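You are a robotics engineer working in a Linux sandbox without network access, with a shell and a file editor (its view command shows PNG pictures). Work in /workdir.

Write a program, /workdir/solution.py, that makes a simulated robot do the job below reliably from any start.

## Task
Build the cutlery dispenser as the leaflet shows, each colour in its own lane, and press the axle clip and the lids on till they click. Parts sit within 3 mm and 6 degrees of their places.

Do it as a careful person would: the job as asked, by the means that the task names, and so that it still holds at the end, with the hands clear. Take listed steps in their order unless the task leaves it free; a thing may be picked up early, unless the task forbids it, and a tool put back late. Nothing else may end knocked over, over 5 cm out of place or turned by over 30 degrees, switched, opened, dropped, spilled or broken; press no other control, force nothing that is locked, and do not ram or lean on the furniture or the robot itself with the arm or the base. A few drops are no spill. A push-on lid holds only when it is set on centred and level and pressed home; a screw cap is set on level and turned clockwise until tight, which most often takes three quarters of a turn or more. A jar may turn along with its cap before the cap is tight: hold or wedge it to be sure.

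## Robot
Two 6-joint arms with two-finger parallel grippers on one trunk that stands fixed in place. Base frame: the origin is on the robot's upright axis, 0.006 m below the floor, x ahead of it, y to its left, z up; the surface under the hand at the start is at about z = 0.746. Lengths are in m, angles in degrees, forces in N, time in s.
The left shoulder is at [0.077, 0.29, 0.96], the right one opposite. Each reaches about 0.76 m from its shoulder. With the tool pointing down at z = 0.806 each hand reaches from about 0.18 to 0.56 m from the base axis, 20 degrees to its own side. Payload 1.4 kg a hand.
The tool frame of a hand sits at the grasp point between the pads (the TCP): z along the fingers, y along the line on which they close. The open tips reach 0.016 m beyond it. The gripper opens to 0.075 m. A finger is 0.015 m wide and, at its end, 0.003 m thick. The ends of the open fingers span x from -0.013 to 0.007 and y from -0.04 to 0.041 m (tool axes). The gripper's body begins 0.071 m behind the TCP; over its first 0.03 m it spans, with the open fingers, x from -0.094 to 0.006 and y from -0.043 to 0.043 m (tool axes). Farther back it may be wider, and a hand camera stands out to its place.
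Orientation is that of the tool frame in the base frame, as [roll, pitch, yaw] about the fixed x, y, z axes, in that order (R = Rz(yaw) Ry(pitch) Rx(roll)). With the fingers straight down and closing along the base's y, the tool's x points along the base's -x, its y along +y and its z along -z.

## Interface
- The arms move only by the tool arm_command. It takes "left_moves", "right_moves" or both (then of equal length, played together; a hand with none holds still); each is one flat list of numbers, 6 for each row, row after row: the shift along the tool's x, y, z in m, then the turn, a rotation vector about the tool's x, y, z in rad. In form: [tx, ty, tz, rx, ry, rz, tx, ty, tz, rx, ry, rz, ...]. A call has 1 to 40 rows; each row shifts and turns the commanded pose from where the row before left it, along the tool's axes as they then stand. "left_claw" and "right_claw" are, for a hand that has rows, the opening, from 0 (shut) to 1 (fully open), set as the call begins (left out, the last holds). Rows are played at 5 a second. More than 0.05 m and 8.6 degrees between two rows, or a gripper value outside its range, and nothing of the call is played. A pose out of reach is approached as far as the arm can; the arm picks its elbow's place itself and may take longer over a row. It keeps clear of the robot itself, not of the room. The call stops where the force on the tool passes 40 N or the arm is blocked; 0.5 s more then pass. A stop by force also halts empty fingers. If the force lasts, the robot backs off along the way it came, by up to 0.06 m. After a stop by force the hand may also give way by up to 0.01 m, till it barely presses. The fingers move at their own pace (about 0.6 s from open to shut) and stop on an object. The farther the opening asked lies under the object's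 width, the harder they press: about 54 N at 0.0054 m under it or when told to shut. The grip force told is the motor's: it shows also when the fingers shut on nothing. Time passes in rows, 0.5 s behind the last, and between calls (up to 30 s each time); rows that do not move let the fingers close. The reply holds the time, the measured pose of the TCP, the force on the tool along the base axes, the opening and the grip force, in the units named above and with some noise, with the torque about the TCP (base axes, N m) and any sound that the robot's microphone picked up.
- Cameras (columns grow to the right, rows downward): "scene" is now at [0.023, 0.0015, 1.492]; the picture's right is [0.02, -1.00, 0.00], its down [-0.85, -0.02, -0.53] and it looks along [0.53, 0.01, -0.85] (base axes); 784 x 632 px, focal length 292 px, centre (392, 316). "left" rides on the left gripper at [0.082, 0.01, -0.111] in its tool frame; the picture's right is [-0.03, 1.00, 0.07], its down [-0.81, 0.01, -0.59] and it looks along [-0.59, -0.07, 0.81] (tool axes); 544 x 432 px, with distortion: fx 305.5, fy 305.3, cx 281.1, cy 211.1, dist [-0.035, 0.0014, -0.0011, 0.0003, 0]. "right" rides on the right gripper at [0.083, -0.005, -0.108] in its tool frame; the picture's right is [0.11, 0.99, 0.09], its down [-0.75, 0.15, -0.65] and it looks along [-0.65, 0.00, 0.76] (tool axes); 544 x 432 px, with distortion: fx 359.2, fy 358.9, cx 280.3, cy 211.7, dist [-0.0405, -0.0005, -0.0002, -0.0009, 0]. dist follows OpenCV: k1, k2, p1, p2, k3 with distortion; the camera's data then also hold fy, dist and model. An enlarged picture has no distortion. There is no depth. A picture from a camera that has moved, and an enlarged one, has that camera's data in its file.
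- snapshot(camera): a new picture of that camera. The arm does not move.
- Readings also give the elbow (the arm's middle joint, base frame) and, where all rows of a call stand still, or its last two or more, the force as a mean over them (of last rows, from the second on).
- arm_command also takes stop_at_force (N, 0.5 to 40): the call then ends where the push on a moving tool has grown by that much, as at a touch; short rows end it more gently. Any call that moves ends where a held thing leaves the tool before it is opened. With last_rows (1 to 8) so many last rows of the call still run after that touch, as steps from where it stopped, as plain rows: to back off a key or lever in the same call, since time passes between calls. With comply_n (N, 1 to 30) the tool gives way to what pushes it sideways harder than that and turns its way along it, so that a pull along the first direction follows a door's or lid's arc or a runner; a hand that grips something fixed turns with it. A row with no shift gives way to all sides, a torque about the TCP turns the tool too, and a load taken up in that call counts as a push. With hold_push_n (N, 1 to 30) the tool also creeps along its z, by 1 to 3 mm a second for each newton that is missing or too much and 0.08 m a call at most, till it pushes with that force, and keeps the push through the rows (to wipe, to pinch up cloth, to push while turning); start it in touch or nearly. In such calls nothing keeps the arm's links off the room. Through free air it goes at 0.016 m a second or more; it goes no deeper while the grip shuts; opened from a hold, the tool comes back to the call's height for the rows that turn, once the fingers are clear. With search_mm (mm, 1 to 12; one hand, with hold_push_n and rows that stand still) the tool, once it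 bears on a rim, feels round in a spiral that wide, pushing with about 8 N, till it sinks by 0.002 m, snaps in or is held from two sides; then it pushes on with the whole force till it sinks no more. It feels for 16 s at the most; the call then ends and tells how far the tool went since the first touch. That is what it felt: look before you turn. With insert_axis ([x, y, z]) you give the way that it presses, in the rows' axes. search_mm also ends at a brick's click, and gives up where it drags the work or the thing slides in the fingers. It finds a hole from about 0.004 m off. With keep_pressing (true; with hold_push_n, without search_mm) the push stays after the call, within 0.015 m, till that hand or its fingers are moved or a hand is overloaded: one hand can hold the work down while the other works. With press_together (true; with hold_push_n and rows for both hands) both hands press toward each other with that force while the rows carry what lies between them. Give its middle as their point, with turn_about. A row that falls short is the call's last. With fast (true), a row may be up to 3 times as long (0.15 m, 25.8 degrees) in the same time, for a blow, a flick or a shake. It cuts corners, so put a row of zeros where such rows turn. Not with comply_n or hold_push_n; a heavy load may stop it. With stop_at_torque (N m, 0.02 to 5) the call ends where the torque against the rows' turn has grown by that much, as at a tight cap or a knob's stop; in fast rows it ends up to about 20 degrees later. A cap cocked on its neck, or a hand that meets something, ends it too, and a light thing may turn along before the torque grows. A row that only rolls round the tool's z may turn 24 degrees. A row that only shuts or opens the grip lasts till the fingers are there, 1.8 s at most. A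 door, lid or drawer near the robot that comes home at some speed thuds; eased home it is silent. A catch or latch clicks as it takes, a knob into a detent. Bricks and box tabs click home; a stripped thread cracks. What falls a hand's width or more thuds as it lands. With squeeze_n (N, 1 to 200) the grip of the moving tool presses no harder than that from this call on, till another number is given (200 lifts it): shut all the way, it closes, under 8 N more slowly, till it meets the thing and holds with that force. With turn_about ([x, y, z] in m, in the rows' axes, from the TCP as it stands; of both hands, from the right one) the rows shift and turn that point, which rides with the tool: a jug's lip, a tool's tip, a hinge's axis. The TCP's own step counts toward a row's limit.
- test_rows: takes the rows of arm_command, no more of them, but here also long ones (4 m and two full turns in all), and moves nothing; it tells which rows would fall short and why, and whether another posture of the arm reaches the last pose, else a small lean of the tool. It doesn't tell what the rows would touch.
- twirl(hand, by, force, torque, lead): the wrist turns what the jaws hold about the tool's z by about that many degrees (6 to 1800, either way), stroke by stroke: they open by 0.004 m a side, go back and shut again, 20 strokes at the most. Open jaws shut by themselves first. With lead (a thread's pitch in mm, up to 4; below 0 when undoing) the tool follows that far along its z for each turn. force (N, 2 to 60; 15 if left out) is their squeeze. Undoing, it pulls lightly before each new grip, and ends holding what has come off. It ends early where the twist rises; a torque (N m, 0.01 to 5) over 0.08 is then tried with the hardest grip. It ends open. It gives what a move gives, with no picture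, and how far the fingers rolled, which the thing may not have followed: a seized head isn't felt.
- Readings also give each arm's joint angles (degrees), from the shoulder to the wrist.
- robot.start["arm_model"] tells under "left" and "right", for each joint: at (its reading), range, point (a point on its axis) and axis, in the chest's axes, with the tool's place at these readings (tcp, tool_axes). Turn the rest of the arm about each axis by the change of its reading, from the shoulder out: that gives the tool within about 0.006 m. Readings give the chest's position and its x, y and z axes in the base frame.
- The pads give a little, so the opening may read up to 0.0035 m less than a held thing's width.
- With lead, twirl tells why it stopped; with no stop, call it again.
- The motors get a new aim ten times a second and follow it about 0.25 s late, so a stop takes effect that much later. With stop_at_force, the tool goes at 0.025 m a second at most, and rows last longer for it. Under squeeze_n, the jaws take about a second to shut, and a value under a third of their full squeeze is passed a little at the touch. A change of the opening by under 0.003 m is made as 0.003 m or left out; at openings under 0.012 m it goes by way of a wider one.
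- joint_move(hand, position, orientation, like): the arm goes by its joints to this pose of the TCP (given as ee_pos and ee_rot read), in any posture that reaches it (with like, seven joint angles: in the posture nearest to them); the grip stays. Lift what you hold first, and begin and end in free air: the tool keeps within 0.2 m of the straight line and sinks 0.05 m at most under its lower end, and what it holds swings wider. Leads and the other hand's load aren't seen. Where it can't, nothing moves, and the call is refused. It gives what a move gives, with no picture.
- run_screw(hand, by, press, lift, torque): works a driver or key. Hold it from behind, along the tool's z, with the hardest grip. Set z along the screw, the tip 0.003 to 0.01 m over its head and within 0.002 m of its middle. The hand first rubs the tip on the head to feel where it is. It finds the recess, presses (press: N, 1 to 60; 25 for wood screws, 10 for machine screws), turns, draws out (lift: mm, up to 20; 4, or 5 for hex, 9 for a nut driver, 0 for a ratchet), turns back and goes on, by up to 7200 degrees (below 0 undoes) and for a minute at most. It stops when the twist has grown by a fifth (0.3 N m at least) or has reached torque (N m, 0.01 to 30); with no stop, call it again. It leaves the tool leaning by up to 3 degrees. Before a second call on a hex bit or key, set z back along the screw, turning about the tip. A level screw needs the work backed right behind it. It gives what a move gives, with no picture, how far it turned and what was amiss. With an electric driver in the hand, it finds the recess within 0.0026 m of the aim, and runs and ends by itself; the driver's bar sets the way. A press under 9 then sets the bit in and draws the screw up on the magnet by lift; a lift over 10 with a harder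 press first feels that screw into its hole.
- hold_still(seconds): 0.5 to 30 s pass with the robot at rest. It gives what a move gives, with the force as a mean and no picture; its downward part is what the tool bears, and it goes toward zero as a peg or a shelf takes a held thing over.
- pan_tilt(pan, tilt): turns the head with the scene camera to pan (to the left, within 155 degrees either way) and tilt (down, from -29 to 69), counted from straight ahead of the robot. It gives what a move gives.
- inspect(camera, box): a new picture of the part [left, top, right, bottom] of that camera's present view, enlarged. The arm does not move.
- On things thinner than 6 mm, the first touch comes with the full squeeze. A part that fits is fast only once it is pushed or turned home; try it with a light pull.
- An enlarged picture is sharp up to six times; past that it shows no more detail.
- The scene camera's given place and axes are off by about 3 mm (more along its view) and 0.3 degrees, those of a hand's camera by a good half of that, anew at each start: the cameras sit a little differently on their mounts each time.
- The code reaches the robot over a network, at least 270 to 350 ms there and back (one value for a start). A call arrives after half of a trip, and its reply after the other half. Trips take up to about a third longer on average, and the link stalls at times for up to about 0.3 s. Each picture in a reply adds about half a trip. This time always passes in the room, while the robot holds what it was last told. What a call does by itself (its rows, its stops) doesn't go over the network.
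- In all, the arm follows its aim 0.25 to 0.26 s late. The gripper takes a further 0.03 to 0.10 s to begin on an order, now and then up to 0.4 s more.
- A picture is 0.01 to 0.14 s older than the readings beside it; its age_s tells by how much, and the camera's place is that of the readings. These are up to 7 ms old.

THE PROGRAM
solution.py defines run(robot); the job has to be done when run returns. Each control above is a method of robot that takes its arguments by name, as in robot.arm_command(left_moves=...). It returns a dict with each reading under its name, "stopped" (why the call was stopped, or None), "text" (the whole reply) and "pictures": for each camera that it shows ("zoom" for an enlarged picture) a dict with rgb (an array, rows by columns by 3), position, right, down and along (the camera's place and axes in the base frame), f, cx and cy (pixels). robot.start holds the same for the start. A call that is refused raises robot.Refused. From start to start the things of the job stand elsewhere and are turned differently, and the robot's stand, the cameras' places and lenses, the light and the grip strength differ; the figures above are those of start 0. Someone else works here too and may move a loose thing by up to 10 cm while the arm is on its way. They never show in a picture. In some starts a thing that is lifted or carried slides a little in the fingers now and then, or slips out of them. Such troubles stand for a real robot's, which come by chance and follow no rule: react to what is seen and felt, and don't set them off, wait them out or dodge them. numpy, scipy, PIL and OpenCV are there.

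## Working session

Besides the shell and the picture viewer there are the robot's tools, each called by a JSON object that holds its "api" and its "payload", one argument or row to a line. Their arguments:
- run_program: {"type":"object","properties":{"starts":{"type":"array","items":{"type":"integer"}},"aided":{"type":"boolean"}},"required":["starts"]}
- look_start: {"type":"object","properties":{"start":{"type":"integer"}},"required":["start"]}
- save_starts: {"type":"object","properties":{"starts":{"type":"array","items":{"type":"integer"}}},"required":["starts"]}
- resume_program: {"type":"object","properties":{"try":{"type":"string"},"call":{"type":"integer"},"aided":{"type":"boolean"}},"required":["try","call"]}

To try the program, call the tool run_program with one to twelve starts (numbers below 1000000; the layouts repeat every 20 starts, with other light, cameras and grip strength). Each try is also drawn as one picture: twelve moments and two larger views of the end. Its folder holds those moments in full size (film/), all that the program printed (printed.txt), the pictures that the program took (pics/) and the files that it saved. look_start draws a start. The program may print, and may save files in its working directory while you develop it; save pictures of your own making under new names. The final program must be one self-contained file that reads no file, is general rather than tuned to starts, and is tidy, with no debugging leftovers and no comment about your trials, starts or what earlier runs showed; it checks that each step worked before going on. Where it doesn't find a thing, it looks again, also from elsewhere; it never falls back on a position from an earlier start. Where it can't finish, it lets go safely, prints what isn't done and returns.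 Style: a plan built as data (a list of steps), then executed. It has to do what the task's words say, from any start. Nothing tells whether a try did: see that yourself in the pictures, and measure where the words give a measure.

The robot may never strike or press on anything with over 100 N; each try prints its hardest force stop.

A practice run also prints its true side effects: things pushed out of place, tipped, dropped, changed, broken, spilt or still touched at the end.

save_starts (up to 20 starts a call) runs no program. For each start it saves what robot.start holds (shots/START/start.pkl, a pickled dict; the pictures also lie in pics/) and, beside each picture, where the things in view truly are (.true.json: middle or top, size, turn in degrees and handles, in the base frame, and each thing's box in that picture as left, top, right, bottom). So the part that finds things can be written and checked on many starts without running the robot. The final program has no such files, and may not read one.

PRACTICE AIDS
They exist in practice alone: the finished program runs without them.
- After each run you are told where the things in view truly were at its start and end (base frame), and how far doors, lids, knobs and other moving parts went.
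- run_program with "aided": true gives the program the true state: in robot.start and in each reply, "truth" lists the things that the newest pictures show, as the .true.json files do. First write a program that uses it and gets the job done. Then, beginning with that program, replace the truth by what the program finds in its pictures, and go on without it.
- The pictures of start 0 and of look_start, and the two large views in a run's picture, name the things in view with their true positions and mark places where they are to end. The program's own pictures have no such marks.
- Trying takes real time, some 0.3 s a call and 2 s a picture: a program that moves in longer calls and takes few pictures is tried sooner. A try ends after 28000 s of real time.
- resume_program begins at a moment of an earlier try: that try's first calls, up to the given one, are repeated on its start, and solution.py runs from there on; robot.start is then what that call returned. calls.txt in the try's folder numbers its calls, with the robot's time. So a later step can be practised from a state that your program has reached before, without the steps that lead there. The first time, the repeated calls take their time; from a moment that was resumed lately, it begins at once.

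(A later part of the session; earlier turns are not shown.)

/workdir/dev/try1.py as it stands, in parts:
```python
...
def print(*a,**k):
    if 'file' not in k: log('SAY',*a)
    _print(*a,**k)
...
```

View /workdir/tmp/ends.jpg

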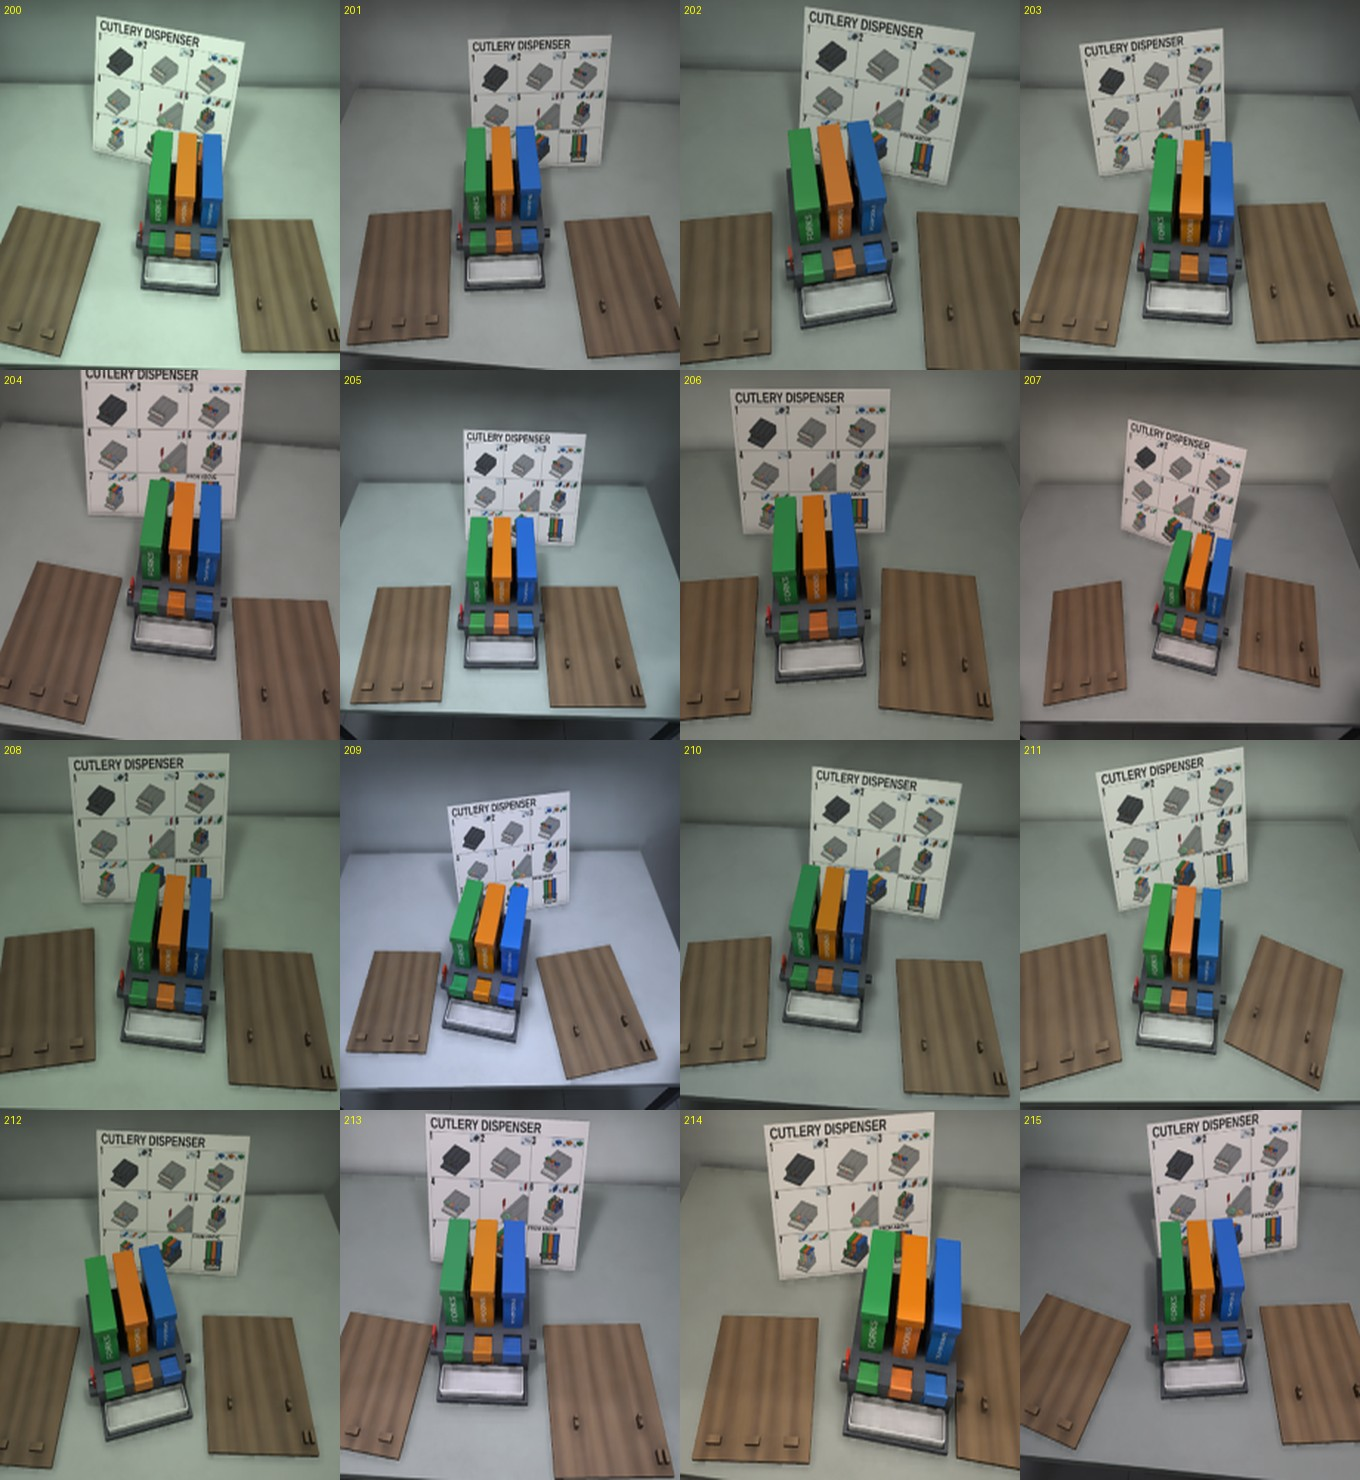

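```bash
cd /workdir && wc -c src/h_builder.py && head -c 29000 src/h_builder.py
```

```text
28820 src/h_builder.py


# ---------------------------------------------------------------- the work

FINGERTIPS = box((-12, 12), (-12, 12), [10]) * MM


class Builder:
    """Carries out the steps of the plan."""

    def __init__(self, robot):
        self.robot = robot
        self.world = World(robot.start)
        self.eyes, self.planner = Eyes(robot, self.world), Planner(self.world)
        self.arms = {side: Arm(robot, self.world, side) for side in SIDES}
        for side, arm in self.arms.items():
            arm.partner = self.arms[other(side)]
        self.lanes, self.turned, self.grips = {}, {}, {}

    # ---- getting ready

    def survey(self, stand):
        """Finds the kit and reads the lanes' colours."""
        if "scene camera" not in self.world.value:
            for arm in self.arms.values():
                arm.jump(resting(arm.side))
            self.robot.pan_tilt(pan=0, tilt=55)
            self.eyes.view("scene")
        self.seek(stand)
        self.lanes = self.eyes.lanes()

    def seek(self, *parts):
        """Looks for parts from the head and, as long as one is missing, with the hands' cameras."""
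        world = self.world
        self.take_stock()
        for y, x in itertools.product((0.35, 0.1, -0.1, -0.35), (0.42, 0.6)):
            missing = [part for part in parts if not world.knows(part)]
            view = missing and self.look_down(self.arms[SIDES[y < 0]], (x, y, 0.76), 35 - 100 * abs(y), 30, 0.38)
            for part in missing if view else ():
                self.eyes.locate(part, [view])
        for part in parts:
            if not world.knows(part):
                raise Setback(f"the {part} is not to be seen")

    def look_down(self, arm, point, yaw, tilt, distance):
        """A hand's picture of a point, if it can take one. The yaw counts toward the other hand."""
        self.park(self.arms[other(arm.side)])
        yaw *= inward(arm.side)
        target = self.planner.viewpoint(arm.side, np.array([point]), yaw, tilt, distance, self.world.parts)
        if target is None:
            return None
        arm.travel(self.planner.route(arm.side, target))
        return self.eyes.view(arm.side)

    def take_stock(self):
        """Looks whether the loose parts are where they were, and seeks those that are not."""
        world = self.world
        for arm in self.arms.values():
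            self.park(arm)
        loose = [part for part in world.parts if world.parent[part] == "table"]
        views = loose and [self.eyes.view("scene", np.vstack([self.eyes.corners(part) for part in loose]))]
        for part in loose:
            score = self.eyes.rematch(views, part, NUDGED)
            if score is not None and score < 0.6:
                world.forget(part)
        views = len(world.parts) < len(KIT) and self.eyes.overview()
        for part in KIT:
            if part not in world.parent and part in self.turned and world.knows(self.bearer(part)):
                self.seek_in_seat(part)
            if part not in world.parent:
                self.eyes.locate(part, views)

    def seek_in_seat(self, part):
        """Looks whether a part that got lost in handling sits in its seat, wholly or partly."""
        world = self.world
        frames = [self.short_of_seat(part, distance) for distance in np.arange(0, 0.7 * self.depth(part), 0.004)]
        view = self.eyes.view("scene", np.vstack([carry(frame, part.shape.bounds * world.scale) for frame in frames]))

        def credit(frame):
            world.place(part, frame, IN_SEAT, self.bearer(part))
            return world.credit(view, part)

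        if credit(max(frames, key=credit)) > (0.4 if part == AXLE else 0.65):
            self.eyes.match([view], part)
        else:
            world.forget(part)

    def calibrate(self, arm):
        """Learns an arm's errors from how its camera sees the fingers and the kit."""
        world, side = self.world, arm.side
        middle = carry(world.frame(STAND), [0, 0, 0.05])
        for aside, yaw, tilt, distance in ((0, 25, 28, 0.4), (0, 60, 15, 0.33), (0.15, -5, 20, 0.36)):
            view = self.look_down(arm, middle - [0, inward(side) * aside, 0], yaw, tilt, distance)
            if view:
                world.fit([view], [(side, 1), (side, -1)])
                world.fit([view], world.parts)
        world.first_places = {part: world.value[part] for part in world.parts}

    def park(self, arm):
        if gap(arm.tool, resting(arm.side))[0] > 0.05 and not self.world.held(arm.side):
            arm.travel(self.planner.route(arm.side, resting(arm.side)))

    # ---- where parts belong

    @staticmethod
    def bearer(part):
        return Part("magazine", part.colour) if part.kind == "lid" else STAND

    def seat(self, part):
        """The frame that the part has in the finished dispenser."""
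        world, lane = self.world, self.lanes.get(part.colour, 0)
        base, place = world.frame(self.bearer(part)), {
            "tray": (TRAY_X, 0, TRAY_Z),
            "lever": (BORE_X, lane, BORE_Z),
            "axle": (BORE_X, -SIDE, BORE_Z),
            "clip": (BORE_X, SIDE + 4.9, 55.2),
            "magazine": ((POCKET_FRONT + POCKET_BACK) / 2, lane, DECK + 0.8),
            "lid": (0, 0, MAGAZINE_HEIGHT - LID_SKIRT)}[part.kind]
        if part == CLIP and world.knows(AXLE):
            base = base @ shift(y=-0.7 * np.clip(self.way_to_go(AXLE), 0, 1.5 * MM))
        return base @ world.sized(shift(*place)) @ self.turned.get(part, pose())

    def short_of_seat(self, part, distance):
        return self.seat(part) @ shift(*np.multiply(HANDLING[part.kind].way_out, distance))

    def depth(self, part):
        return HANDLING[part.kind].depth * self.world.scale * MM

    def way_to_go(self, part):
        return step_between(self.seat(part), self.world.frame(part))[:3] @ HANDLING[part.kind].way_out

    def has_entered(self, part, share=0.0):
        """Whether the part is in its seat by more than that share of the way."""
        if not self.world.knows(self.bearer(part)):
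            return False
        to_go = self.way_to_go(part)
        off_line = gap(self.short_of_seat(part, to_go), self.world.frame(part))[0]
        return to_go < (1 - share) * self.depth(part) and off_line < 0.01

    def is_seated(self, part, lenience=1.0):
        handling = HANDLING[part.kind]
        gaps = [gap(self.seat(part) @ likeness, self.world.frame(part)) for likeness in handling.likenesses]
        return any(max(distance / (handling.leeway * MM), angle / (5 * DEG)) < lenience for distance, angle in gaps)

    def insist_on_seat(self, part):
        if not self.is_seated(part):
            raise Setback(f"the {part} is not in its place")

    # ---- taking parts

    def seating(self, part, spare):
        """The part's frame when it is let go, one for the hand's way out, and those before it enters."""
        there, before = self.short_of_seat(part, spare), self.short_of_seat(part, self.depth(part) + 0.014)
        return [there, raised(there, 0.035), *[before @ HANDLING[part.kind].way_in(sense)[0] for sense in (1, -1)]]

    def present_hold(self, side):
        return Hold(0, side, self.grips[side].slid_to(self.world, self.world.value[self.world.held(side)]), pose())

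    def ways_to_hold(self, part, spare):
        """The holds in which the part can be had now, and those in which it can be seated."""
        world, planner, side = self.world, self.planner, self.world.parent.get(part)
        if side not in SIDES or not world.knows(STAND):
            self.seek(STAND, part)
        seating = self.seating(part, spare)
        if side not in SIDES:
            return planner.takes(part), planner.holds(part, seating)
        present = self.present_hold(side)
        kept, fresh = planner.holds(part, seating, [present.grip], [side]), planner.holds(part, seating)
        return [present], kept if kept and (not fresh or kept[0].cost < fresh[0].cost + 5) else fresh

    def fetch(self, part, spare=0.0):
        """Gets the part into a hand that can seat it, if need be by way of the other hand or a board."""
        for tolerable in (6 + 2 * self.planner.whim, 10, math.inf, math.inf):
            takes, puts = self.ways_to_hold(part, spare)
            if not takes or not puts:
                break
            relay = self.planner.relay(part, takes, [put for put in puts if put.cost < puts[0].cost + tolerable])
            if relay:
                holds, likeness = relay
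                self.turned[part] = self.turned.get(part, pose()) @ likeness
                self.pick_up(part, holds[0])
                for hold in holds[1:]:
                    self.hand_over(part, hold)
                return self.arms[holds[-1].side]
            take, frame = self.planner.stopover(part, takes, puts, FACES[part.kind])
            self.pick_up(part, take)
            self.set_down(self.arms[take.side], frame)
        raise Setback(f"no grip serves for the {part}")

    def pick_up(self, part, hold):
        if self.world.parent[part] != hold.side:
            self.lift(self.grasp(part, hold))

    def set_down(self, arm, frame):
        world, part = self.world, self.world.held(arm.side)

        def target(height):
            return raised(frame, height) @ inverse(world.value[part])

        self.park(self.arms[other(arm.side)])
        arm.travel(self.planner.route(arm.side, target(0.02)), pace=0.025)
        if world.knows(STAND):
            self.watch(arm, part)
        arm.glide(target(0.004), 0.004)
        arm.settle(target(0.002), FINGERTIPS, np.eye(3), 1.5 * MM)
        for height in (-0.001, -0.003, -0.005):
            arm.glide(target(height), 0.002, Arm.NO_THRUST)
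            if arm.tool[2, 3] > target(height + 0.002)[2, 3]:
                break
        self.let_go(arm, "table")
        world.place(part, frame, FOUND)
        arm.glide(drawn_up(arm.tool, 0.045), 0.005)

    def grasp(self, part, hold):
        world, arm, grip = self.world, self.arms[hold.side], hold.grip

        def target(height):
            return drawn_up(world.frame(part) @ grip.swing(world, hold.skew) @ grip.tool(world), height)

        world.reframe(part, hold.likeness)
        self.park(self.arms[other(arm.side)])
        arm.travel(self.planner.route(arm.side, target(0.04)), grip.opening(world))
        may_lean = part == CLIP or (part != AXLE and world.frame(part)[2, 2] < 0.998)
        for height, doubt in ((0.03, 3), (0.005, 0.5)):
            views = [self.eyes.view(arm.side)]
            world.fit(views, [known for known in world.parts if known != part])
            world.unsettle(part, spreads((doubt, doubt, 0.3), (0.2, 0.2, doubt)))
            if (self.eyes.rematch(views, part, FALLEN if may_lean else NUDGED) or 0) < world.GOOD_MATCH:
                world.forget(part)
                raise Setback(f"the {part} is not where it was")
            arm.glide(target(height))
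        self.eyes.match([self.eyes.view(arm.side)], part)
        arm.settle(target(0), FINGERTIPS, np.eye(3), 1.2 * MM)
        world.reframe(part, grip.swing(world, hold.skew))
        self.close_on(arm, part, grip)
        return arm

    def lift(self, arm):
        world, start = self.world, arm.tool
        for height in (0.008, 0.02, 0.04):
            arm.glide(raised(start, height), thrust=Arm.NO_THRUST)
        if gap(arm.tool, raised(start, 0.04))[0] > 0.005:
            arm.glide(raised(start, 0.05), thrust=Arm.NO_THRUST)
        for loose in world.parts:
            if world.parent[loose] == "table" and gap(world.frame(loose), arm.tool)[0] < 0.3 and loose != STAND:
                world.unsettle(loose, spreads((1.5, 1.5, 0), (0, 0, 0.5)))

    def hand_over(self, part, hold):
        world, planner, grip = self.world, self.planner, hold.grip
        giver, taker = self.arms[other(hold.side)], self.arms[hold.side]

        def target(distance):
            return drawn_back(world.frame(part) @ grip.tool(world), distance)

        self.park(taker)
        world.reframe(part, hold.likeness)
        meeting = planner.meeting(giver.side, part, inverse(world.value[part]), grip.tool(world))
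        if meeting is None:
            raise Setback("the hands cannot meet")
        giver.travel(planner.route(giver.side, meeting), pace=0.025)
        taker.travel(planner.route(taker.side, target(0.05)), grip.opening(world))
        for distance in (0.025, 0.004, 0):
            self.eyes.rematch_held([self.eyes.view(side) for side in SIDES], part)
            if not planner.go_together(giver.side, part, giver.tool, target(0), grip):
                raise Setback(f"the {part} has slid")
            if distance:
                taker.glide(target(distance))
        taker.settle(target(0), FINGERTIPS, np.eye(3), MM)
        self.close_on(taker, part, grip)
        giver.set_fingers(self.grips[giver.side].opening(world))
        giver.load = Arm.EMPTY
        giver.glide(drawn_back(giver.tool, 0.05))
        self.park(giver)

    def close_on(self, arm, part, grip):
        world, handling = self.world, HANDLING[part.kind]
        arm.set_fingers(0, handling.squeeze)
        if not grip.fits(world, arm.opening):
            arm.set_fingers(grip.opening(world))
            if world.parent[part] == "table":
                world.forget(part)
            raise Setback(f"the fingers missed the {part}")
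        world.attach(part, arm.side)
        world.unsettle(part, spreads((1, 3, 1), 2.5), arm.tool)
        pads = world.frame(part) @ grip.tool(world)
        squared = [1, 3, 5]
        rates = np.linalg.solve(twists(pads), twists(world.frame(part))) @ world.picker(part)
        world.observe(rates[squared], step_between(pads, arm.tool)[squared], spreads(0.5, 1)[squared])
        self.grips[arm.side], arm.heard_click = grip, False
        arm.load = handling.weight, carry(world.value[part], part.shape.middle * world.scale)

    def let_go(self, arm, carrier):
        world, part = self.world, self.world.held(arm.side)
        if arm.pressure.any():
            arm.push(arm.tool, *Arm.NO_THRUST)
        world.attach(part, carrier)
        world.unsettle(part, spreads(1, 0.001 / part.shape.radius / DEG))
        arm.set_fingers(self.grips[arm.side].opening(world))
        arm.load = Arm.EMPTY

    # ---- seating parts

    def post_lookout(self, arm, part, spare):
        """Sets the free hand where its camera sees the held part from the side, as far down as it can."""
        world, helper, held = self.world, self.arms[other(arm.side)], inverse(self.world.value[part])
        sense = inward(helper.side)
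        yaw = sense * min((sense * heading(arm.tool @ spin(z=90)) + 45) % 180 - 45, 75)
        busy = [raised(self.short_of_seat(part, spare), height) @ held for height in (0, 0.035)]
        for height in HANDLING[part.kind].sights:
            sight = self.short_of_seat(part, self.depth(part) + height * MM)
            points = carry(sight, HANDLING[part.kind].leading * world.scale * MM)
            target = self.planner.viewpoint(helper.side, points, yaw, 35, 0.25, [part], busy)
            if target is not None:
                helper.travel(self.planner.route(helper.side, target), FULL_OPENING)
                return

    def look_at_work(self, part):
        """Pictures of a part from all cameras, each camera placed by what is already built."""
        world, views = self.world, self.eyes.views_of(part)
        world.unsettle(STAND, spreads((0.3, 0.3, 0.05), (0.01, 0.01, 0.05)))
        built = [known for known in world.parts if STAND in (known, world.parent[known]) and known != part]
        if world.fit(views, built).get(STAND, 1) < world.SURE_MATCH:
            score = self.eyes.rematch(views, STAND, NUDGED)
            if score is not None and score < 0.45:
                world.forget(STAND)
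                raise Setback(f"the {STAND} is not where it was")
        return views

    def watch(self, arm, part):
        """Looks at the held part, which may have slid in the fingers, and at where it is to go."""
        self.world.unsettle(part, SLID / 15, arm.tool)
        self.eyes.rematch_held(self.look_at_work(part), part)

    def aim(self, part, frame):
        """The tool's frame with the held part at this one, the points that matter, and how much each way does."""
        world, handling = self.world, HANDLING[part.kind]
        way, held = frame[:3, :3] @ handling.way_out, world.value[part]
        points = carry(held, handling.leading * world.scale * MM)
        return frame @ inverse(held), points, np.eye(3) - 0.6 * np.outer(way, way)

    def line_up(self, arm, part, offset):
        """Brings the held part to an offset from the mouth of its seat."""
        tolerance = HANDLING[part.kind].tolerance * MM

        def aim(berth=0.0):
            return self.aim(part, shift(y=berth * MM) @ self.short_of_seat(part, self.depth(part)) @ offset)

        arm.glide(aim(HANDLING[part.kind].berth)[0], 0.005)
        for _ in range(3):
            self.watch(arm, part)
            if arm.correction(*aim())[0] < 1.3 * tolerance:
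                break
            arm.settle(*aim(), tolerance)

    def guide(self, arm, part, frame, force=(0, 0, 0)):
        """Moves the held part toward a frame, where it may touch, and adds a force along its axes."""
        target, points, weights = self.aim(part, frame)
        thrust = frame[:3, :3] @ force, points.mean(0)
        distance, angle = gap(arm.tool, target)
        if distance > 0.011 or angle > 2 * DEG:
            arm.glide(target, 0.004, thrust)
        else:
            arm.nudge(arm.correction(target, points, weights)[1], thrust)

    def slide_in(self, arm, part, spare, aside=pose()):
        """Slides the held part on until a spare distance is left, and tells whether it got there.

        Where it sticks, it is centred and wiggled, unless that pushes the stand along.
        """
        handling, depth, stalls = HANDLING[part.kind], self.depth(part), 0
        way_out, centring = np.array(handling.way_out), np.zeros(3)
        stand, last_seen = self.world.frame(STAND), self.way_to_go(part)
        while self.way_to_go(part) > spare + (1.5 if stalls else 0.5) * MM and not arm.heard_click:
            if stalls == 6 or min(stalls, 2) * gap(stand, self.world.frame(STAND))[0] > 0.007:
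                return False
            to_go = self.way_to_go(part)
            stride = 0.005 if stalls else np.clip(depth - to_go, 0.005, 0.0075 + depth / 30)
            off_line = step_between(self.short_of_seat(part, to_go) @ aside, self.world.frame(part))[:3] / MM
            centring = np.clip(centring - 0.3 * np.clip(off_line, -3, 3), -2.5, 2.5) * (stalls > 0 and part != AXLE)
            urge = min(stalls, 4) * (0.3 * (stalls > 1) * handling.sideways(stalls) + (0.4 + 2 * depth) * way_out)
            self.guide(arm, part, self.short_of_seat(part, max(to_go - stride, spare - 0.002)) @ aside, centring - urge)
            unseen = 0.004 if part == AXLE and last_seen > depth - 0.008 else 0.035
            if stalls in (2, 5) or (stalls > 1 and part == AXLE) or self.way_to_go(part) < last_seen - unseen:
                self.watch(arm, part)
                last_seen = self.way_to_go(part)
            stalls = stalls + 1 if self.way_to_go(part) > to_go - max(MM, 0.3 * min(stride, to_go - spare)) else 0
        return True

    def insert(self, arm, part, spare=0.0):
        """Lines the held part up with its seat and slides it in, up to a spare distance."""
        handling, depth = HANDLING[part.kind], self.depth(part)
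        outward = (0, 1, 0) if handling.berth else self.seat(part)[:3, 3] - arm.chain.points[0]
        entry = handling.way_in(np.sign(self.seat(part)[:3, 1] @ outward))
        start = self.aim(part, shift(y=2 * handling.berth * MM) @ self.short_of_seat(part, depth + 0.014) @ entry[0])[0]
        headroom = next((up for up in (0.026, 0.013) if self.planner.can_go(arm.side, raised(start, up))), 0)
        arm.travel(self.planner.route(arm.side, raised(start, headroom)), pace=0.025)
        self.post_lookout(arm, part, spare)
        for tried in range(4):
            aside = shift(*handling.sideways(tried) * handling.tolerance * MM * math.sqrt(tried))
            self.watch(arm, part)
            if not all(self.planner.can_seat(arm.side, part, self.short_of_seat(part, way)) for way in (spare, depth)):
                raise Setback(f"the {part} has slid too far")
            self.line_up(arm, part, aside @ entry[0])
            for offset in entry[1:]:
                if self.way_to_go(part) > depth - 0.007:
                    self.guide(arm, part, self.short_of_seat(part, depth) @ aside @ offset)
            if self.slide_in(arm, part, spare + handling.catch * MM, aside):
                return
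            self.back_out(arm, part)
        raise Setback(f"the {part} does not go in")

    def back_out(self, arm, part):
        """Draws the held part out of its seat. The clip first drags the axle, on which it bears, back home."""
        world, clear = self.world, shift(y=HANDLING[part.kind].berth * MM)
        if part == CLIP and world.knows(AXLE):
            self.guide(arm, part, clear @ world.frame(part), (0, 0, -2))
            world.unsettle(AXLE, ENDWISE / 4, self.seat(AXLE))
        self.guide(arm, part, clear @ self.short_of_seat(part, self.depth(part) + 0.014))
        world.unsettle(part, SLID / 2, arm.tool)

    def centre(self, arm, part):
        """Shifts the held part to the middle of the play that its seat leaves."""
        for _ in range(3):
            self.watch(arm, part)
            if arm.correction(*self.aim(part, self.seat(part)))[0] < 0.7 * HANDLING[part.kind].leeway * MM:
                break
            self.guide(arm, part, self.short_of_seat(part, max(self.way_to_go(part), 0) + 2 * MM))
            self.slide_in(arm, part, 0)

    def leave(self, arm, part):
        """Lets a part go in its seat, and draws the hand up."""
        self.let_go(arm, self.bearer(part))
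        arm.glide(drawn_up(arm.tool, 0.035))

    def find_again(self, part):
        """Looks at a part that has been let go."""
        if (self.eyes.rematch(self.look_at_work(part), part, FALLEN) or 0) < self.world.GOOD_MATCH:
            self.world.forget(part)
            raise Setback(f"the {part} is not where it was let go")

    def put_in(self, part):
        arm = self.fetch(part)
        self.insert(arm, part)
        self.centre(arm, part)
        self.leave(arm, part)
        self.find_again(part)
        self.insist_on_seat(part)

    def confirm(self, part):
        """Looks whether a part that only lies in its place is still there, and puts it back if it is not."""
        self.seek(STAND, part)
        if self.world.parent[part] == STAND:
            self.find_again(part)
        if not self.is_seated(part, lenience=1.2):
            self.put_in(part)

    def find_in_bores(self, part):
        """Looks how far in the axle is. The bores leave it no other way to move."""
        self.world.place(part, self.short_of_seat(part, max(self.way_to_go(part), 0)), IN_SEAT, STAND)
        self.eyes.rematch(self.look_at_work(part), part, ENDWISE, self.seat(part))

    def thread(self, part):
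        """Leads the axle by its shaft until it stays in the bores, and from there on by its head."""
        world, spare = self.world, 0.56 * self.depth(part)
        if not world.knows(part):
            self.seek(STAND, part)
        if world.parent[part] != STAND:
            arm = self.fetch(part, spare)
            self.insert(arm, part, spare)
            self.leave(arm, part)
        here = world.frame(part)
        self.turned[part] = self.turned[part] @ spin(y=step_between(self.seat(part), here)[4] / DEG)
        holds = self.planner.holds(part, [here, raised(here, 0.04), *self.seating(part, 0)[:2]])
        if not holds:
            raise Setback(f"no grip serves for the {part}")
        hold = min(holds, key=lambda hold: hold.cost + 10 * bool(world.held(hold.side)))
        self.unload(self.arms[hold.side])
        self.turned[part] = self.turned[part] @ hold.likeness
        arm = self.grasp(part, hold)
        self.slide_in(arm, part, -0.003)
        self.leave(arm, part)
        self.find_in_bores(part)
        self.insist_on_seat(part)

    # ---- pressing

    @staticmethod
    def bear_down(arm, target, point):
        """Presses harder and harder until there is a click. One that comes between two calls is not heard."""
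        with contextlib.suppress(Setback):
            for force in (4, 9, 14, 19, 24, 28, 32):
                if not arm.heard_click:
                    arm.push(target, -force * UP, point)
            arm.push(arm.tool, np.zeros(3), point, rows=6)

    def holds_fast(self, arm, part):
        """Tries the held part with a light pull."""
        before = self.way_to_go(part)
        for _ in range(2):
            self.guide(arm, part, self.short_of_seat(part, before + 0.008))
        return self.way_to_go(part) < before + 0.004

    def snap_on(self, part):
        """Presses the clip on with the hand that holds it."""
        if self.world.parent.get(part) == STAND:
            return
        if self.world.knows(AXLE):
            self.find_in_bores(AXLE)
        if not self.world.knows(AXLE) or self.way_to_go(AXLE) > 2.5 * MM:
            self.thread(AXLE)
        arm = self.fetch(part)
        try:
            self.insert(arm, part)
        except Setback:
            if not arm.heard_click:
                raise
        held = self.world.value[part]
        self.bear_down(arm, self.seat(part) @ inverse(held), carry(held, [0, 0, 0.01]))
        if not arm.heard_click and not self.holds_fast(arm, part):
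            raise Setback(f"the {part} has not clicked")
        self.leave(arm, part)

    def press_on(self, part):
        """Sets a lid on its magazine, and presses on its middle with the fingertips."""
        world, planner = self.world, self.planner
        arm = self.fetch(part)
        self.insert(arm, part)
        self.leave(arm, part)
        self.find_again(part)
        holds = planner.holds(part, self.seating(part, 0)[:2], PRESSES)
        if not holds:
            raise Setback(f"no hand reaches the {part}")
        hold = min(holds, key=lambda hold: hold.cost + (hold.side != arm.side))
        arm, tool = self.arms[hold.side], hold.likeness @ hold.grip.tool(world)
        self.park(self.arms[other(arm.side)])
        arm.travel(planner.route(arm.side, raised(world.frame(part), 0.025) @ tool))
        arm.set_fingers(0.022)
        self.find_again(part)
        arm.glide(raised(world.frame(part), 0.003) @ tool)
        arm.heard_click = False
        self.bear_down(arm, self.seat(part) @ tool, FINGER_CORNER)
        arm.glide(drawn_up(arm.tool, 0.035))
        if arm.heard_click:
            world.reframe(part, inverse(world.frame(part)) @ self.seat(part))
            world.unsettle(part, spreads(1, 0.5))
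        else:
            self.find_again(part)
            self.insist_on_seat(part)

    # ---- when things go wrong

    def recover(self):
        """Brings both hands clear of the work, with what they still hold."""
        world = self.world
        for arm in self.arms.values():
            part = world.held(arm.side)
            if part:
                arm.set_fingers(0, HANDLING[part.kind].squeeze)
                if not self.grips[arm.side].fits(world, arm.opening):
                    world.forget(part)
                    arm.load = Arm.EMPTY
                elif arm.heard_click or (part == AXLE and self.has_entered(part, 0.45)):
                    self.let_go(arm, self.bearer(part))
                elif self.has_entered(part):
                    self.back_out(arm, part)
            self.withdraw(arm)

    def withdraw(self, arm):
        """Moves a hand that is close to something the way that gains it most room."""
        world, planner, obstacles = self.world, self.planner, self.planner.obstacles(arm.side)

        def room(frame):
            postures = np.linspace(arm.angles, world.posture(arm.side, frame), 4)[1:]
            if arm.chain.slack(postures[-1]) <= 0:
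                return -1
            return sum(planner.room_along(arm.side, posture[None], obstacles) for posture in postures)

        if planner.room_along(arm.side, arm.angles[None], obstacles) < 0.015 or arm.tool[2, 3] < 0.82:
            ways = [way(arm.tool, 0.04) for way in (raised, drawn_up, drawn_back)] + [shift(-0.03, 0, 0.02) @ arm.tool]
            arm.glide(max(ways, key=room), thrust=Arm.NO_THRUST)

    def unload(self, arm):
        """Sets down what a hand still holds."""
        part = self.world.held(arm.side)
        if part:
            faces = FACES[part.kind] + [pose(self.world.frame(part)[:3, :3])]
            self.set_down(arm, self.planner.stopover(part, [self.present_hold(arm.side)], [], faces)[1])
```

{"api": "run_program", "payload": {
  "starts": [216,217,218,219]
}}

```text
start 216: the program ran to its end; ended at 1286 s after 719 calls; force stops 0; side effects: none; picture: runs/061_start216/film.png
truly, at the start (base frame, m): dispenser stand middle [0.584, -0.013, 0.785], turned -96.0 degrees; catch tray middle [0.358, -0.262, 0.766], turned 87.0 degrees; green lever middle [0.402, 0.209, 0.772], turned -92.0 degrees; green magazine middle [0.559, 0.183, 0.808], turned -91.0 degrees; orange lever middle [0.413, 0.281, 0.772], turned -114.0 degrees; orange magazine middle [0.572, 0.333, 0.808], turned 81.0 degrees; blue lever middle [0.409, 0.347, 0.772], turned -108.0 degrees; blue magazine middle [0.56, 0.245, 0.808], turned 85.0 degrees; lever axle middle [0.418, -0.292, 0.772], turned 177.0 degrees; green magazine lid middle [0.528, -0.292, 0.763], turned 82.0 degrees; orange magazine lid middle [0.544, -0.218, 0.763], turned -93.0 degrees; blue magazine lid middle [0.527, -0.368, 0.763], turned 78.0 degrees;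 axle clip middle [0.374, -0.382, 0.776], turned 93.0 degrees; axle board middle [0.478, -0.295, 0.76], turned -93.0 degrees; magazine board middle [0.514, 0.27, 0.756], turned -96.0 degrees
truly, at the end (base frame, m): dispenser stand middle [0.584, -0.011, 0.785], turned -96.0 degrees; catch tray middle [0.474, -0.009, 0.765], turned -96.0 degrees; green lever middle [0.519, 0.051, 0.818], turned -96.0 degrees; green magazine middle [0.642, 0.037, 0.854], turned -96.0 degrees; orange lever middle [0.512, -0.011, 0.818], turned -96.0 degrees; orange magazine middle [0.635, -0.026, 0.854], turned 83.0 degrees; blue lever middle [0.505, -0.075, 0.818], turned -97.0 degrees; blue magazine middle [0.629, -0.087, 0.854], turned 84.0 degrees; lever axle middle [0.528, -0.014, 0.81], turned 174.0 degrees; green magazine lid middle [0.642, 0.037, 0.907], turned -96.0 degrees; orange magazine lid middle [0.635, -0.026, 0.907], turned -96.0 degrees; blue magazine lid middle [0.629, -0.087, 0.907], turned 84.0 degrees; axle clip middle [0.539, 0.091, 0.822], turned 83.0 degrees; axle board middle [0.478, -0.295, 0.76], turned -93.0 degrees
The dispenser is built.

start 217: the program ran to its end; ended at 1275 s after 686 calls; force stops 0; side effects: none; picture: runs/061_start217/film.png
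truly, at the start (base frame, m): dispenser stand middle [0.588, 0.025, 0.786], turned -85.0 degrees; catch tray middle [0.385, -0.231, 0.765], turned 78.0 degrees; green lever middle [0.374, 0.234, 0.77], turned -126.0 degrees; green magazine middle [0.541, 0.215, 0.811], turned -95.0 degrees; orange lever middle [0.396, 0.389, 0.77], turned -67.0 degrees; orange magazine middle [0.547, 0.302, 0.811], turned -95.0 degrees; blue lever middle [0.385, 0.314, 0.77], turned -101.0 degrees; blue magazine middle [0.554, 0.384, 0.811], turned -85.0 degrees; lever axle middle [0.441, -0.27, 0.771], turned 174.0 degrees; green magazine lid middle [0.592, -0.206, 0.761], turned 79.0 degrees; orange magazine lid middle [0.579, -0.293, 0.761], turned 85.0 degrees; blue magazine lid middle [0.556, -0.374, 0.761], turned -95.0 degrees; axle clip middle [0.384, -0.362, 0.775], turned 75.0 degrees; axle board middle [0.508, -0.277, 0.758], turned -96.0 degrees; magazine board middle [0.495, 0.312, 0.752], turned -96.0 degrees
truly, at the end (base frame, m): dispenser stand middle [0.588, 0.025, 0.786], turned -85.0 degrees; catch tray middle [0.468, 0.006, 0.764], turned 95.0 degrees; green lever middle [0.503, 0.078, 0.822], turned -85.0 degrees; green magazine middle [0.641, 0.089, 0.863], turned -85.0 degrees; orange lever middle [0.509, 0.008, 0.822], turned -85.0 degrees; orange magazine middle [0.647, 0.02, 0.863], turned -85.0 degrees; blue lever middle [0.514, -0.063, 0.822], turned -85.0 degrees; blue magazine middle [0.653, -0.05, 0.863], turned 95.0 degrees; lever axle middle [0.527, 0.01, 0.813], turned 5.0 degrees; green magazine lid middle [0.641, 0.089, 0.922], turned -86.0 degrees; orange magazine lid middle [0.647, 0.02, 0.922], turned 95.0 degrees; blue magazine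 lid middle [0.653, -0.05, 0.922], turned -85.0 degrees; axle clip middle [0.517, 0.127, 0.827], turned 94.0 degrees; magazine board middle [0.498, 0.311, 0.752], turned -96.0 degrees; axle board middle [0.508, -0.277, 0.758], turned -96.0 degrees
The dispenser is built.

start 218: the program ran to its end; ended at 1390 s after 757 calls; force stops 0; side effects: none; picture: runs/061_start218/film.png
truly, at the start (base frame, m): dispenser stand middle [0.569, -0.021, 0.781], turned -95.0 degrees; catch tray middle [0.376, -0.264, 0.761], turned -99.0 degrees; green lever middle [0.37, 0.191, 0.767], turned -87.0 degrees; green magazine middle [0.565, 0.327, 0.806], turned -115.0 degrees; orange lever middle [0.391, 0.3, 0.767], turned -96.0 degrees; orange magazine middle [0.538, 0.253, 0.806], turned -110.0 degrees; blue lever middle [0.41, 0.357, 0.767], turned -107.0 degrees; blue magazine middle [0.539, 0.161, 0.806], turned 79.0 degrees; lever axle middle [0.434, -0.299, 0.767], turned 171.0 degrees; green magazine lid middle [0.56, -0.251, 0.758], turned 80.0 degrees; orange magazine lid middle [0.538, -0.394, 0.758], turned 83.0 degrees; blue magazine lid middle [0.565, -0.32, 0.758], turned 81.0 degrees; axle clip middle [0.351, -0.394, 0.771], turned 81.0 degrees; axle board middle [0.499, -0.309, 0.755], turned -99.0 degrees; magazine board middle [0.501, 0.267, 0.749], turned -101.0 degrees
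truly, at the end (base frame, m): dispenser stand middle [0.562, -0.015, 0.781], turned -94.0 degrees; catch tray middle [0.445, -0.016, 0.76], turned -94.0 degrees; green lever middle [0.489, 0.048, 0.817], turned -94.0 degrees; green magazine middle [0.623, 0.038, 0.856], turned -95.0 degrees; orange lever middle [0.484, -0.02, 0.817], turned -94.0 degrees; orange magazine middle [0.617, -0.029, 0.856], turned -94.0 degrees; blue lever middle [0.479, -0.087, 0.817], turned -94.0 degrees; blue magazine middle [0.614, -0.097, 0.856], turned 86.0 degrees; lever axle middle [0.501, -0.02, 0.808], turned 176.0 degrees; green magazine lid middle [0.623, 0.038, 0.913], turned 86.0 degrees; orange magazine lid middle [0.617, -0.029, 0.913], turned 86.0 degrees; blue magazine lid middle [0.614, -0.097, 0.913], turned 86.0 degrees; axle clip middle [0.51, 0.092, 0.821], turned 85.0 degrees; axle board middle [0.499, -0.309, 0.755], turned -99.0 degrees; magazine board middle [0.503, 0.268, 0.749], turned -101.0 degrees
The dispenser is built.

start 219: the program ran to its end; ended at 1263 s after 688 calls; force stops 0; side effects: none; picture: runs/061_start219/film.png
truly, at the start (base frame, m): dispenser stand middle [0.548, 0.006, 0.783], turned -93.0 degrees; catch tray middle [0.364, -0.293, 0.763], turned 88.0 degrees; green lever middle [0.434, 0.216, 0.769], turned -99.0 degrees; green magazine middle [0.606, 0.29, 0.807], turned -101.0 degrees; orange lever middle [0.432, 0.374, 0.769], turned -59.0 degrees; orange magazine middle [0.607, 0.369, 0.807], turned -99.0 degrees; blue lever middle [0.431, 0.291, 0.769], turned -123.0 degrees; blue magazine middle [0.584, 0.222, 0.807], turned 76.0 degrees; lever axle middle [0.431, -0.311, 0.769], turned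 178.0 degrees; green magazine lid middle [0.562, -0.33, 0.76], turned 87.0 degrees; orange magazine lid middle [0.558, -0.399, 0.76], turned 88.0 degrees; blue magazine lid middle [0.563, -0.23, 0.76], turned -92.0 degrees; axle clip middle [0.359, -0.43, 0.773], turned 89.0 degrees; axle board middle [0.495, -0.312, 0.757], turned -92.0 degrees; magazine board middle [0.541, 0.286, 0.752], turned -93.0 degrees
truly, at the end (base frame, m): dispenser stand middle [0.548, 0.006, 0.783], turned -93.0 degrees; catch tray middle [0.434, 0.001, 0.762], turned -93.0 degrees; green lever middle [0.475, 0.067, 0.818], turned -93.0 degrees; green magazine middle [0.607, 0.06, 0.856], turned -93.0 degrees; orange lever middle [0.472, 0.001, 0.818], turned -92.0 degrees; orange magazine middle [0.603, -0.007, 0.856], turned -93.0 degrees; blue lever middle [0.468, -0.067, 0.818], turned -93.0 degrees; blue magazine middle [0.6, -0.073, 0.856], turned 87.0 degrees; lever axle middle [0.489, 0.0, 0.809], turned 177.0 degrees; green magazine lid middle [0.607, 0.06, 0.912], turned 87.0 degrees; orange magazine lid middle [0.603, -0.007, 0.912], turned 88.0 degrees; blue magazine lid middle [0.6, -0.073, 0.912], turned -92.0 degrees; axle clip middle [0.494, 0.11, 0.822], turned 87.0 degrees; axle board middle [0.495, -0.312, 0.757], turned -92.0 degrees
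put in the green lever: the left arm was stopped: out of reach
press on the blue lid: the right arm was stopped: stopped in row 7 (right hand): the held thing left the tool; the commanded pose is now the measured one
The dispenser is built.
```

```bash
cd /workdir && cmp solution.py tmp/solution059.py && echo unchanged; head -32 solution.py; grep -n "print(" solution.py; grep -niE "\btrial|\bstarts? [0-9]|earlier run|debug|todo|seed|hack|observed|practice" solution.py; grep -n "#" solution.py | grep -v -- "-----" | cut -c1-150; grep -n -A28 "^HANDLING" solution.py | cut -c1-130
```

```text
unchanged
"""Builds the cutlery dispenser: tray, levers, axle, clip, magazines, lids.

The arms' readings are off by degrees, so every move is steered by sight: the edges of solid
models of the parts are matched with the pictures, and one Kalman filter turns the matches into
the parts' poses, the kit's size and the errors of the arms and cameras.
"""
import contextlib
import functools
import itertools
import math
import re
from dataclasses import dataclass

import cv2
import numpy as np
from scipy.spatial import ConvexHull
from scipy.spatial.transform import Rotation

cv2.setNumThreads(1)

MM = 0.001
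DEG = math.pi / 180
UP = np.array([0.0, 0.0, 1.0])


# ---------------------------------------------------------------- poses

def unit(v):
    v = np.asarray(v, float)
    return v / np.maximum(np.linalg.norm(v, axis=-1, keepdims=True), 1e-12)


2489:            print(f"{step}: {trouble}")
2506:    print("Not done: " + "; ".join(map(str, undone)) if undone else "The dispenser is built.")
1123:        """How well a part that has been placed on trial matches a picture, and how much of it shows."""
233:# Millimetres at the kit's nominal size. The stand's x runs to its back, from the lever slots' rear wall.
297:# How high each kind's origin lies over the table as the kit is laid out.
300:# The ways in which each kind can lie by itself.
311:# The rests that stay on the boards when a part is taken.
344:FINGER_SECTIONS = (  # z, x from and to, inner and outer face
369:LIMBS = {  # by joint, from that joint's point in the home posture
545:        # A face that is seen at a grazing angle mirrors the room, so its far edge does not show.
565:        # Short edges and those of a rare direction, like the ends of a rod, count for more.
624:        # However many points agree, model and lens leave some doubt about the whole.
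793:        # A long part fits almost as well when it is slid lengthwise or turned end for end.
886:        # The readings are about right at the fingertips, however far the wrist's angles are off.
896:    # ---- readings
924:    # ---- frames
1021:    # ---- solids
1061:    # ---- pictures
1406:    likenesses: list     # the turns that leave the part as it is
1407:    squeeze: float       # N
1408:    weight: float        # N
1409:    depth: float         # how far the part sinks into its seat, in kit millimetres
1410:    tolerance: float     # how well it has to be lined up for that, in millimetres
1411:    leading: np.ndarray  # its points that have to be lined up
1412:    entry: tuple         # its way into the mouth of its seat, in millimetres from there
1413:    dip: tuple = (0, 0)  # its roll and pitch on that way, in degrees
1414:    catch: float = 0.0   # how far short of its seat it stops without a push, in millimetres
1415:    leeway: float = 2.3  # how far off it may seem when it is in its seat, in millimetres
1416:    berth: float = 0.0   # how far to the left it keeps, clear of a wall, until it is lined up, in millimetres
1417:    sights: tuple = (10, 30)  # the free hand's camera sees it from the first of these distances on that it can
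1419:    makeshifts: tuple = ()  # grips that only serve to pick the part up or to pass it on
1445:# Parts without a lead-in feel for a wall of their seat, which then guides them.
1509:        self.whim = 0.0  # how far choices stray from the best, so that a new try does not repeat a failed one
1876:    # ---- getting ready
1959:    # ---- where parts belong
2005:    # ---- taking parts
2157:    # ---- seating parts
2341:    # ---- pressing
2406:    # ---- when things go wrong
1450:HANDLING = {
1451-    "tray": Handling(
1452-        grips=[Grip(hand_at((-27.4, -5 * yaw / 90, 8), yaw, tilt), 2.5, abs(tilt - 15) / 30)
1453-               for yaw in (90, -90) for tilt in range(5, 50, 10)]
1454-        + [Grip(hand_at((-5, -93.6, 8), yaw, tilt), 2.5, 2) for yaw in (0, 180) for tilt in (30, 40)],
1455-        likenesses=EITHER_WAY, squeeze=30, weight=0.4,
1456-        depth=5, tolerance=1.2, leading=level(28, 94, 0), entry=STRAIGHT_DOWN),
1457-    "lever": Handling(
1458-        grips=[Grip(hand_at((-38 + tilt / 15, 0, z), 0, tilt), 40, abs(tilt - 20) / 40 + (z > 0))
1459-               for z in (-3, 2) for tilt in range(5, 60, 5)],
1460-        makeshifts=(*pinches(pose(), range(0, 360, 20), 40),
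1461-                    *pinches(shift(-38, 0, 8), range(0, 360, 20), 40),
1462-                    *pinches(shift(y=-12) @ spin(x=90), (-30, 0, 30), 17.4),
1463-                    *pinches(shift(y=12) @ spin(x=-90), (-30, 0, 30), 17.4)),
1464-        likenesses=[pose()], squeeze=FULL_SQUEEZE, weight=0.2,
1465-        depth=21, tolerance=0.9, leading=level(6, 20, -6), entry=SIDE_FIRST, dip=(3.5, 0)),
1466-    "axle": Handling(
1467-        grips=[Grip(hand_at((0, y, z), 90, tilt), width, cost + abs(tilt - 40) / 20) for tilt in (30, 35, 40, 45)
1468-               for y, z, width, cost in ((100, -7, 6, 0), (90, -4.5, 6, 4), (-12, -7, 17.4, 2))],
1469-        likenesses=[spin(y=roll) for roll in range(0, 360, 10)], squeeze=FULL_SQUEEZE, weight=0.5,
1470-        depth=AXLE_LENGTH, tolerance=0.7, leading=np.array([[0, AXLE_LENGTH, 0]] * 9 + [[0, 0, 0]]),
1471-        entry=STRAIGHT_AHEAD, leeway=2.7, way_out=(0, -1, 0)),
1472-    "clip": Handling(
1473-        grips=[Grip(hand_at((tilt / 10 - 3, 0, 28.5), 0, tilt), 5.8, tilt / 40) for tilt in range(0, 60, 5)]
1474-        + [Grip(hand_at((0, tilt / 7 - 6.5, 28), 90, tilt), 21.8, 4 + tilt / 40) for tilt in range(0, 50, 10)],
1475-        makeshifts=(*pinches(shift(0, -4.2, 18) @ spin(z=90), (85, 90, 95), 21.8),
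1476-                    *pinches(shift(0, -4.2, 21) @ spin(y=90) @ spin(z=90), [90], CLIP_HEIGHT),
1477-                    *pinches(shift(-3, 0, 14), (90, 120, 150, 180), 5.8)),
1478-        likenesses=EITHER_WAY, squeeze=FULL_SQUEEZE, weight=0.05,
```

```bash
cd /workdir && cat > tmp/ends.txt <<'E'
200 582 -45 784 474 -46 764 515 14 817 638 4 853 510 -49 817 633 -59 853 504 -112 817 629 -122 853 525 -49 808 638 4 906 633 -59 906 629 -122 906 534 55 821
201 599 9 788 483 -5 767 520 64 823 653 69 862 522 -4 823 656 1 862 525 -71 823 659 -66 862 540 -3 814 653 69 919 656 1 919 659 -66 919 535 109 827
202 554 14 772 438 -14 751 468 60 808 601 81 848 478 -7 808 612 14 848 489 -75 808 622 -55 848 496 -4 799 601 81 905 612 14 905 622 -55 905 478 108 813
203 540 -14 788 417 -17 766 463 52 825 603 44 867 458 -20 825 598 -27 867 454 -90 825 594 -99 867 476 -20 816 603 44 926 598 -27 926 594 -99 926 484 98 830
204 625 -34 778 518 -31 759 560 27 811 683 14 847 554 -34 811 676 -48 847 547 -97 811 670 -110 847 570 -36 802 683 14 899 676 -48 899 670 -110 899 581 67 815
205 577 10 780 455 2 758 497 72 818 637 71 859 496 1 818 636 -1 859 495 -70 818 635 -71 859 514 1 808 637 71 918 636 -1 918 635 -71 918 515 119 822
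206 573 61 776 458 42 755 492 114 812 626 123 851 497 46 812 631 56 851 501 -22 812 635 -12 851 514 48 803 626 123 907 631 56 907 635 -12 907 506 160 816
207 551 -35 787 446 -19 768 495 33 819 614 4 855 481 -27 819 600 -56 855 466 -88 819 585 -117 855 496 -31 811 614 4 907 600 -56 907 585 -117 907 520 69 823
208 561 -7 783 452 -5 763 496 54 816 619 39 852 489 -8 816 612 -24 852 481 -71 816 605 -85 852 505 -10 807 619 39 905 612 -24 905 605 -85 905 517 94 819
209 576 54 791 454 65 768 507 128 828 646 103 869 495 58 828 633 34 869 483 -13 828 621 -37 869 513 54 818 646 103 928 633 34 928 621 -37 928 533 171 832
210 601 40 785 489 45 765 535 104 820 662 89 857 527 39 820 655 23 857 519 -26 820 647 -41 857 543 38 811 662 89 912 655 23 912 647 -41 912 557 145 824
211 545 10 781 440 14 762 481 71 814 603 57 850 474 9 814 596 -4 850 467 -53 814 589 -66 850 490 7 806 603 57 901 596 -4 901 589 -66 901 501 110 818
212 540 72 781 430 36 760 453 110 817 583 141 855 468 45 817 598 75 855 483 -21 817 613 10 855 485 50 808 583 141 912 598 75 912 613 10 912 459 158 821
213 606 53 780 490 49 759 531 113 815 665 109 854 529 47 815 663 42 854 527 -21 815 660 -25 854 546 46 806 665 109 910 663 42 910 660 -25 910 550 158 819
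214 528 -128 788 406 -118 766 458 -55 825 597 -79 866 447 -124 825 585 -148 866 435 -195 825 574 -219 866 465 -128 816 597 -79 926 585 -148 926 574 -219 926 484 -11 830
215 608 -40 789 496 -56 768 530 11 823 659 20 861 534 -54 823 663 -45 861 538 -120 823 668 -111 861 551 -52 814 659 20 916 663 -45 916 668 -111 916 543 57 827
216 584 -11 785 474 -9 765 519 51 818 642 37 854 512 -11 818 635 -26 854 505 -75 818 629 -87 854 528 -14 810 642 37 907 635 -26 907 629 -87 907 539 91 822
217 588 25 786 468 6 764 503 78 822 641 89 863 509 8 822 647 20 863 514 -63 822 653 -50 863 527 10 813 641 89 922 647 20 922 653 -50 922 517 127 827
218 562 -15 781 445 -16 760 489 48 817 623 38 856 484 -20 817 617 -29 856 479 -87 817 614 -97 856 501 -20 808 623 38 913 617 -29 913 614 -97 913 510 92 821
219 548 6 783 434 1 762 475 67 818 607 60 856 472 1 818 603 -7 856 468 -67 818 600 -73 856 489 0 809 607 60 912 603 -7 912 600 -73 912 494 110 822
E
python3 - <<'E'
import numpy as np, glob
from scipy.optimize import least_squares
names='stand tray gL gM oL oM bL bM axle gLid oLid bLid clip'.split()
L=lambda y:(-9.55-16.9,y,65+8.15); M=lambda y:(103.7,y,56.8+54.7); D=lambda y:(103.7,y,56.8+101.4+7.55)
nom=np.array([(48.25,9.5,38.85),(-65.7,0,18.2),L(66.1),M(66.1),L(0),M(0),L(-66.1),M(-66.1),(-9.55,-105+105.75,65),D(66.1),D(0),D(-66.1),(-9.55,109.9,76.2)])
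for l in open('tmp/ends.txt'):
    v=list(map(int,l.split())); p=np.array(v[1:],float).reshape(-1,3)
    def res(x):
        c,s=np.cos(x[3]),np.sin(x[3]); R=np.array([[c,-s,0],[s,c,0],[0,0,1]])
        return ((p-x[:3])@R-x[4]*nom).ravel()
    r=least_squares(res,[*p[0],0,1],loss='soft_l1'); e=np.linalg.norm(res(r.x).reshape(-1,3),axis=1)
    print(v[0],'size %.3f'%r.x[4],'worst',names[e.argmax()],'%.1f mm'%e.max())
from PIL import Image, ImageDraw
m=Image.new('RGB',(340*4,370))
for i,d in enumerate(sorted(glob.glob('runs/061_*'))):
    im=Image.open(sorted(glob.glob(d+'/film/*.png'))[-1]).convert('RGB'); w,h=im.size
    im=im.crop((int(w*.33),int(h*.17),int(w*.69),int(h*.66))).resize((340,370),Image.LANCZOS)
    ImageDraw.Draw(im).text((4,4),d[-3:],fill=(255,255,0)); m.paste(im,(340*i,0))
m.save('tmp/ends2.jpg',quality=90)
E
cmp solution.py runs/061_start219/solution.py && echo "solution.py is the tried file"
```

```text
200 size 0.956 worst tray 1.9 mm
201 size 1.026 worst axle 1.0 mm
202 size 1.039 worst clip 1.6 mm
203 size 1.080 worst clip 1.3 mm
204 size 0.946 worst axle 1.3 mm
205 size 1.077 worst tray 1.5 mm
206 size 1.029 worst tray 1.6 mm
207 size 0.941 worst tray 1.3 mm
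208 size 0.954 worst oLid 1.2 mm
209 size 1.079 worst axle 1.6 mm
210 size 0.990 worst clip 1.3 mm
211 size 0.940 worst tray 2.6 mm
212 size 1.023 worst clip 1.4 mm
213 size 1.022 worst tray 1.4 mm
214 size 1.079 worst clip 1.6 mm
215 size 0.997 worst tray 1.2 mm
216 size 0.956 worst bM 1.4 mm
217 size 1.066 worst tray 1.6 mm
218 size 1.030 worst tray 1.3 mm
219 size 1.011 worst tray 2.0 mm
solution.py is the tried file
```

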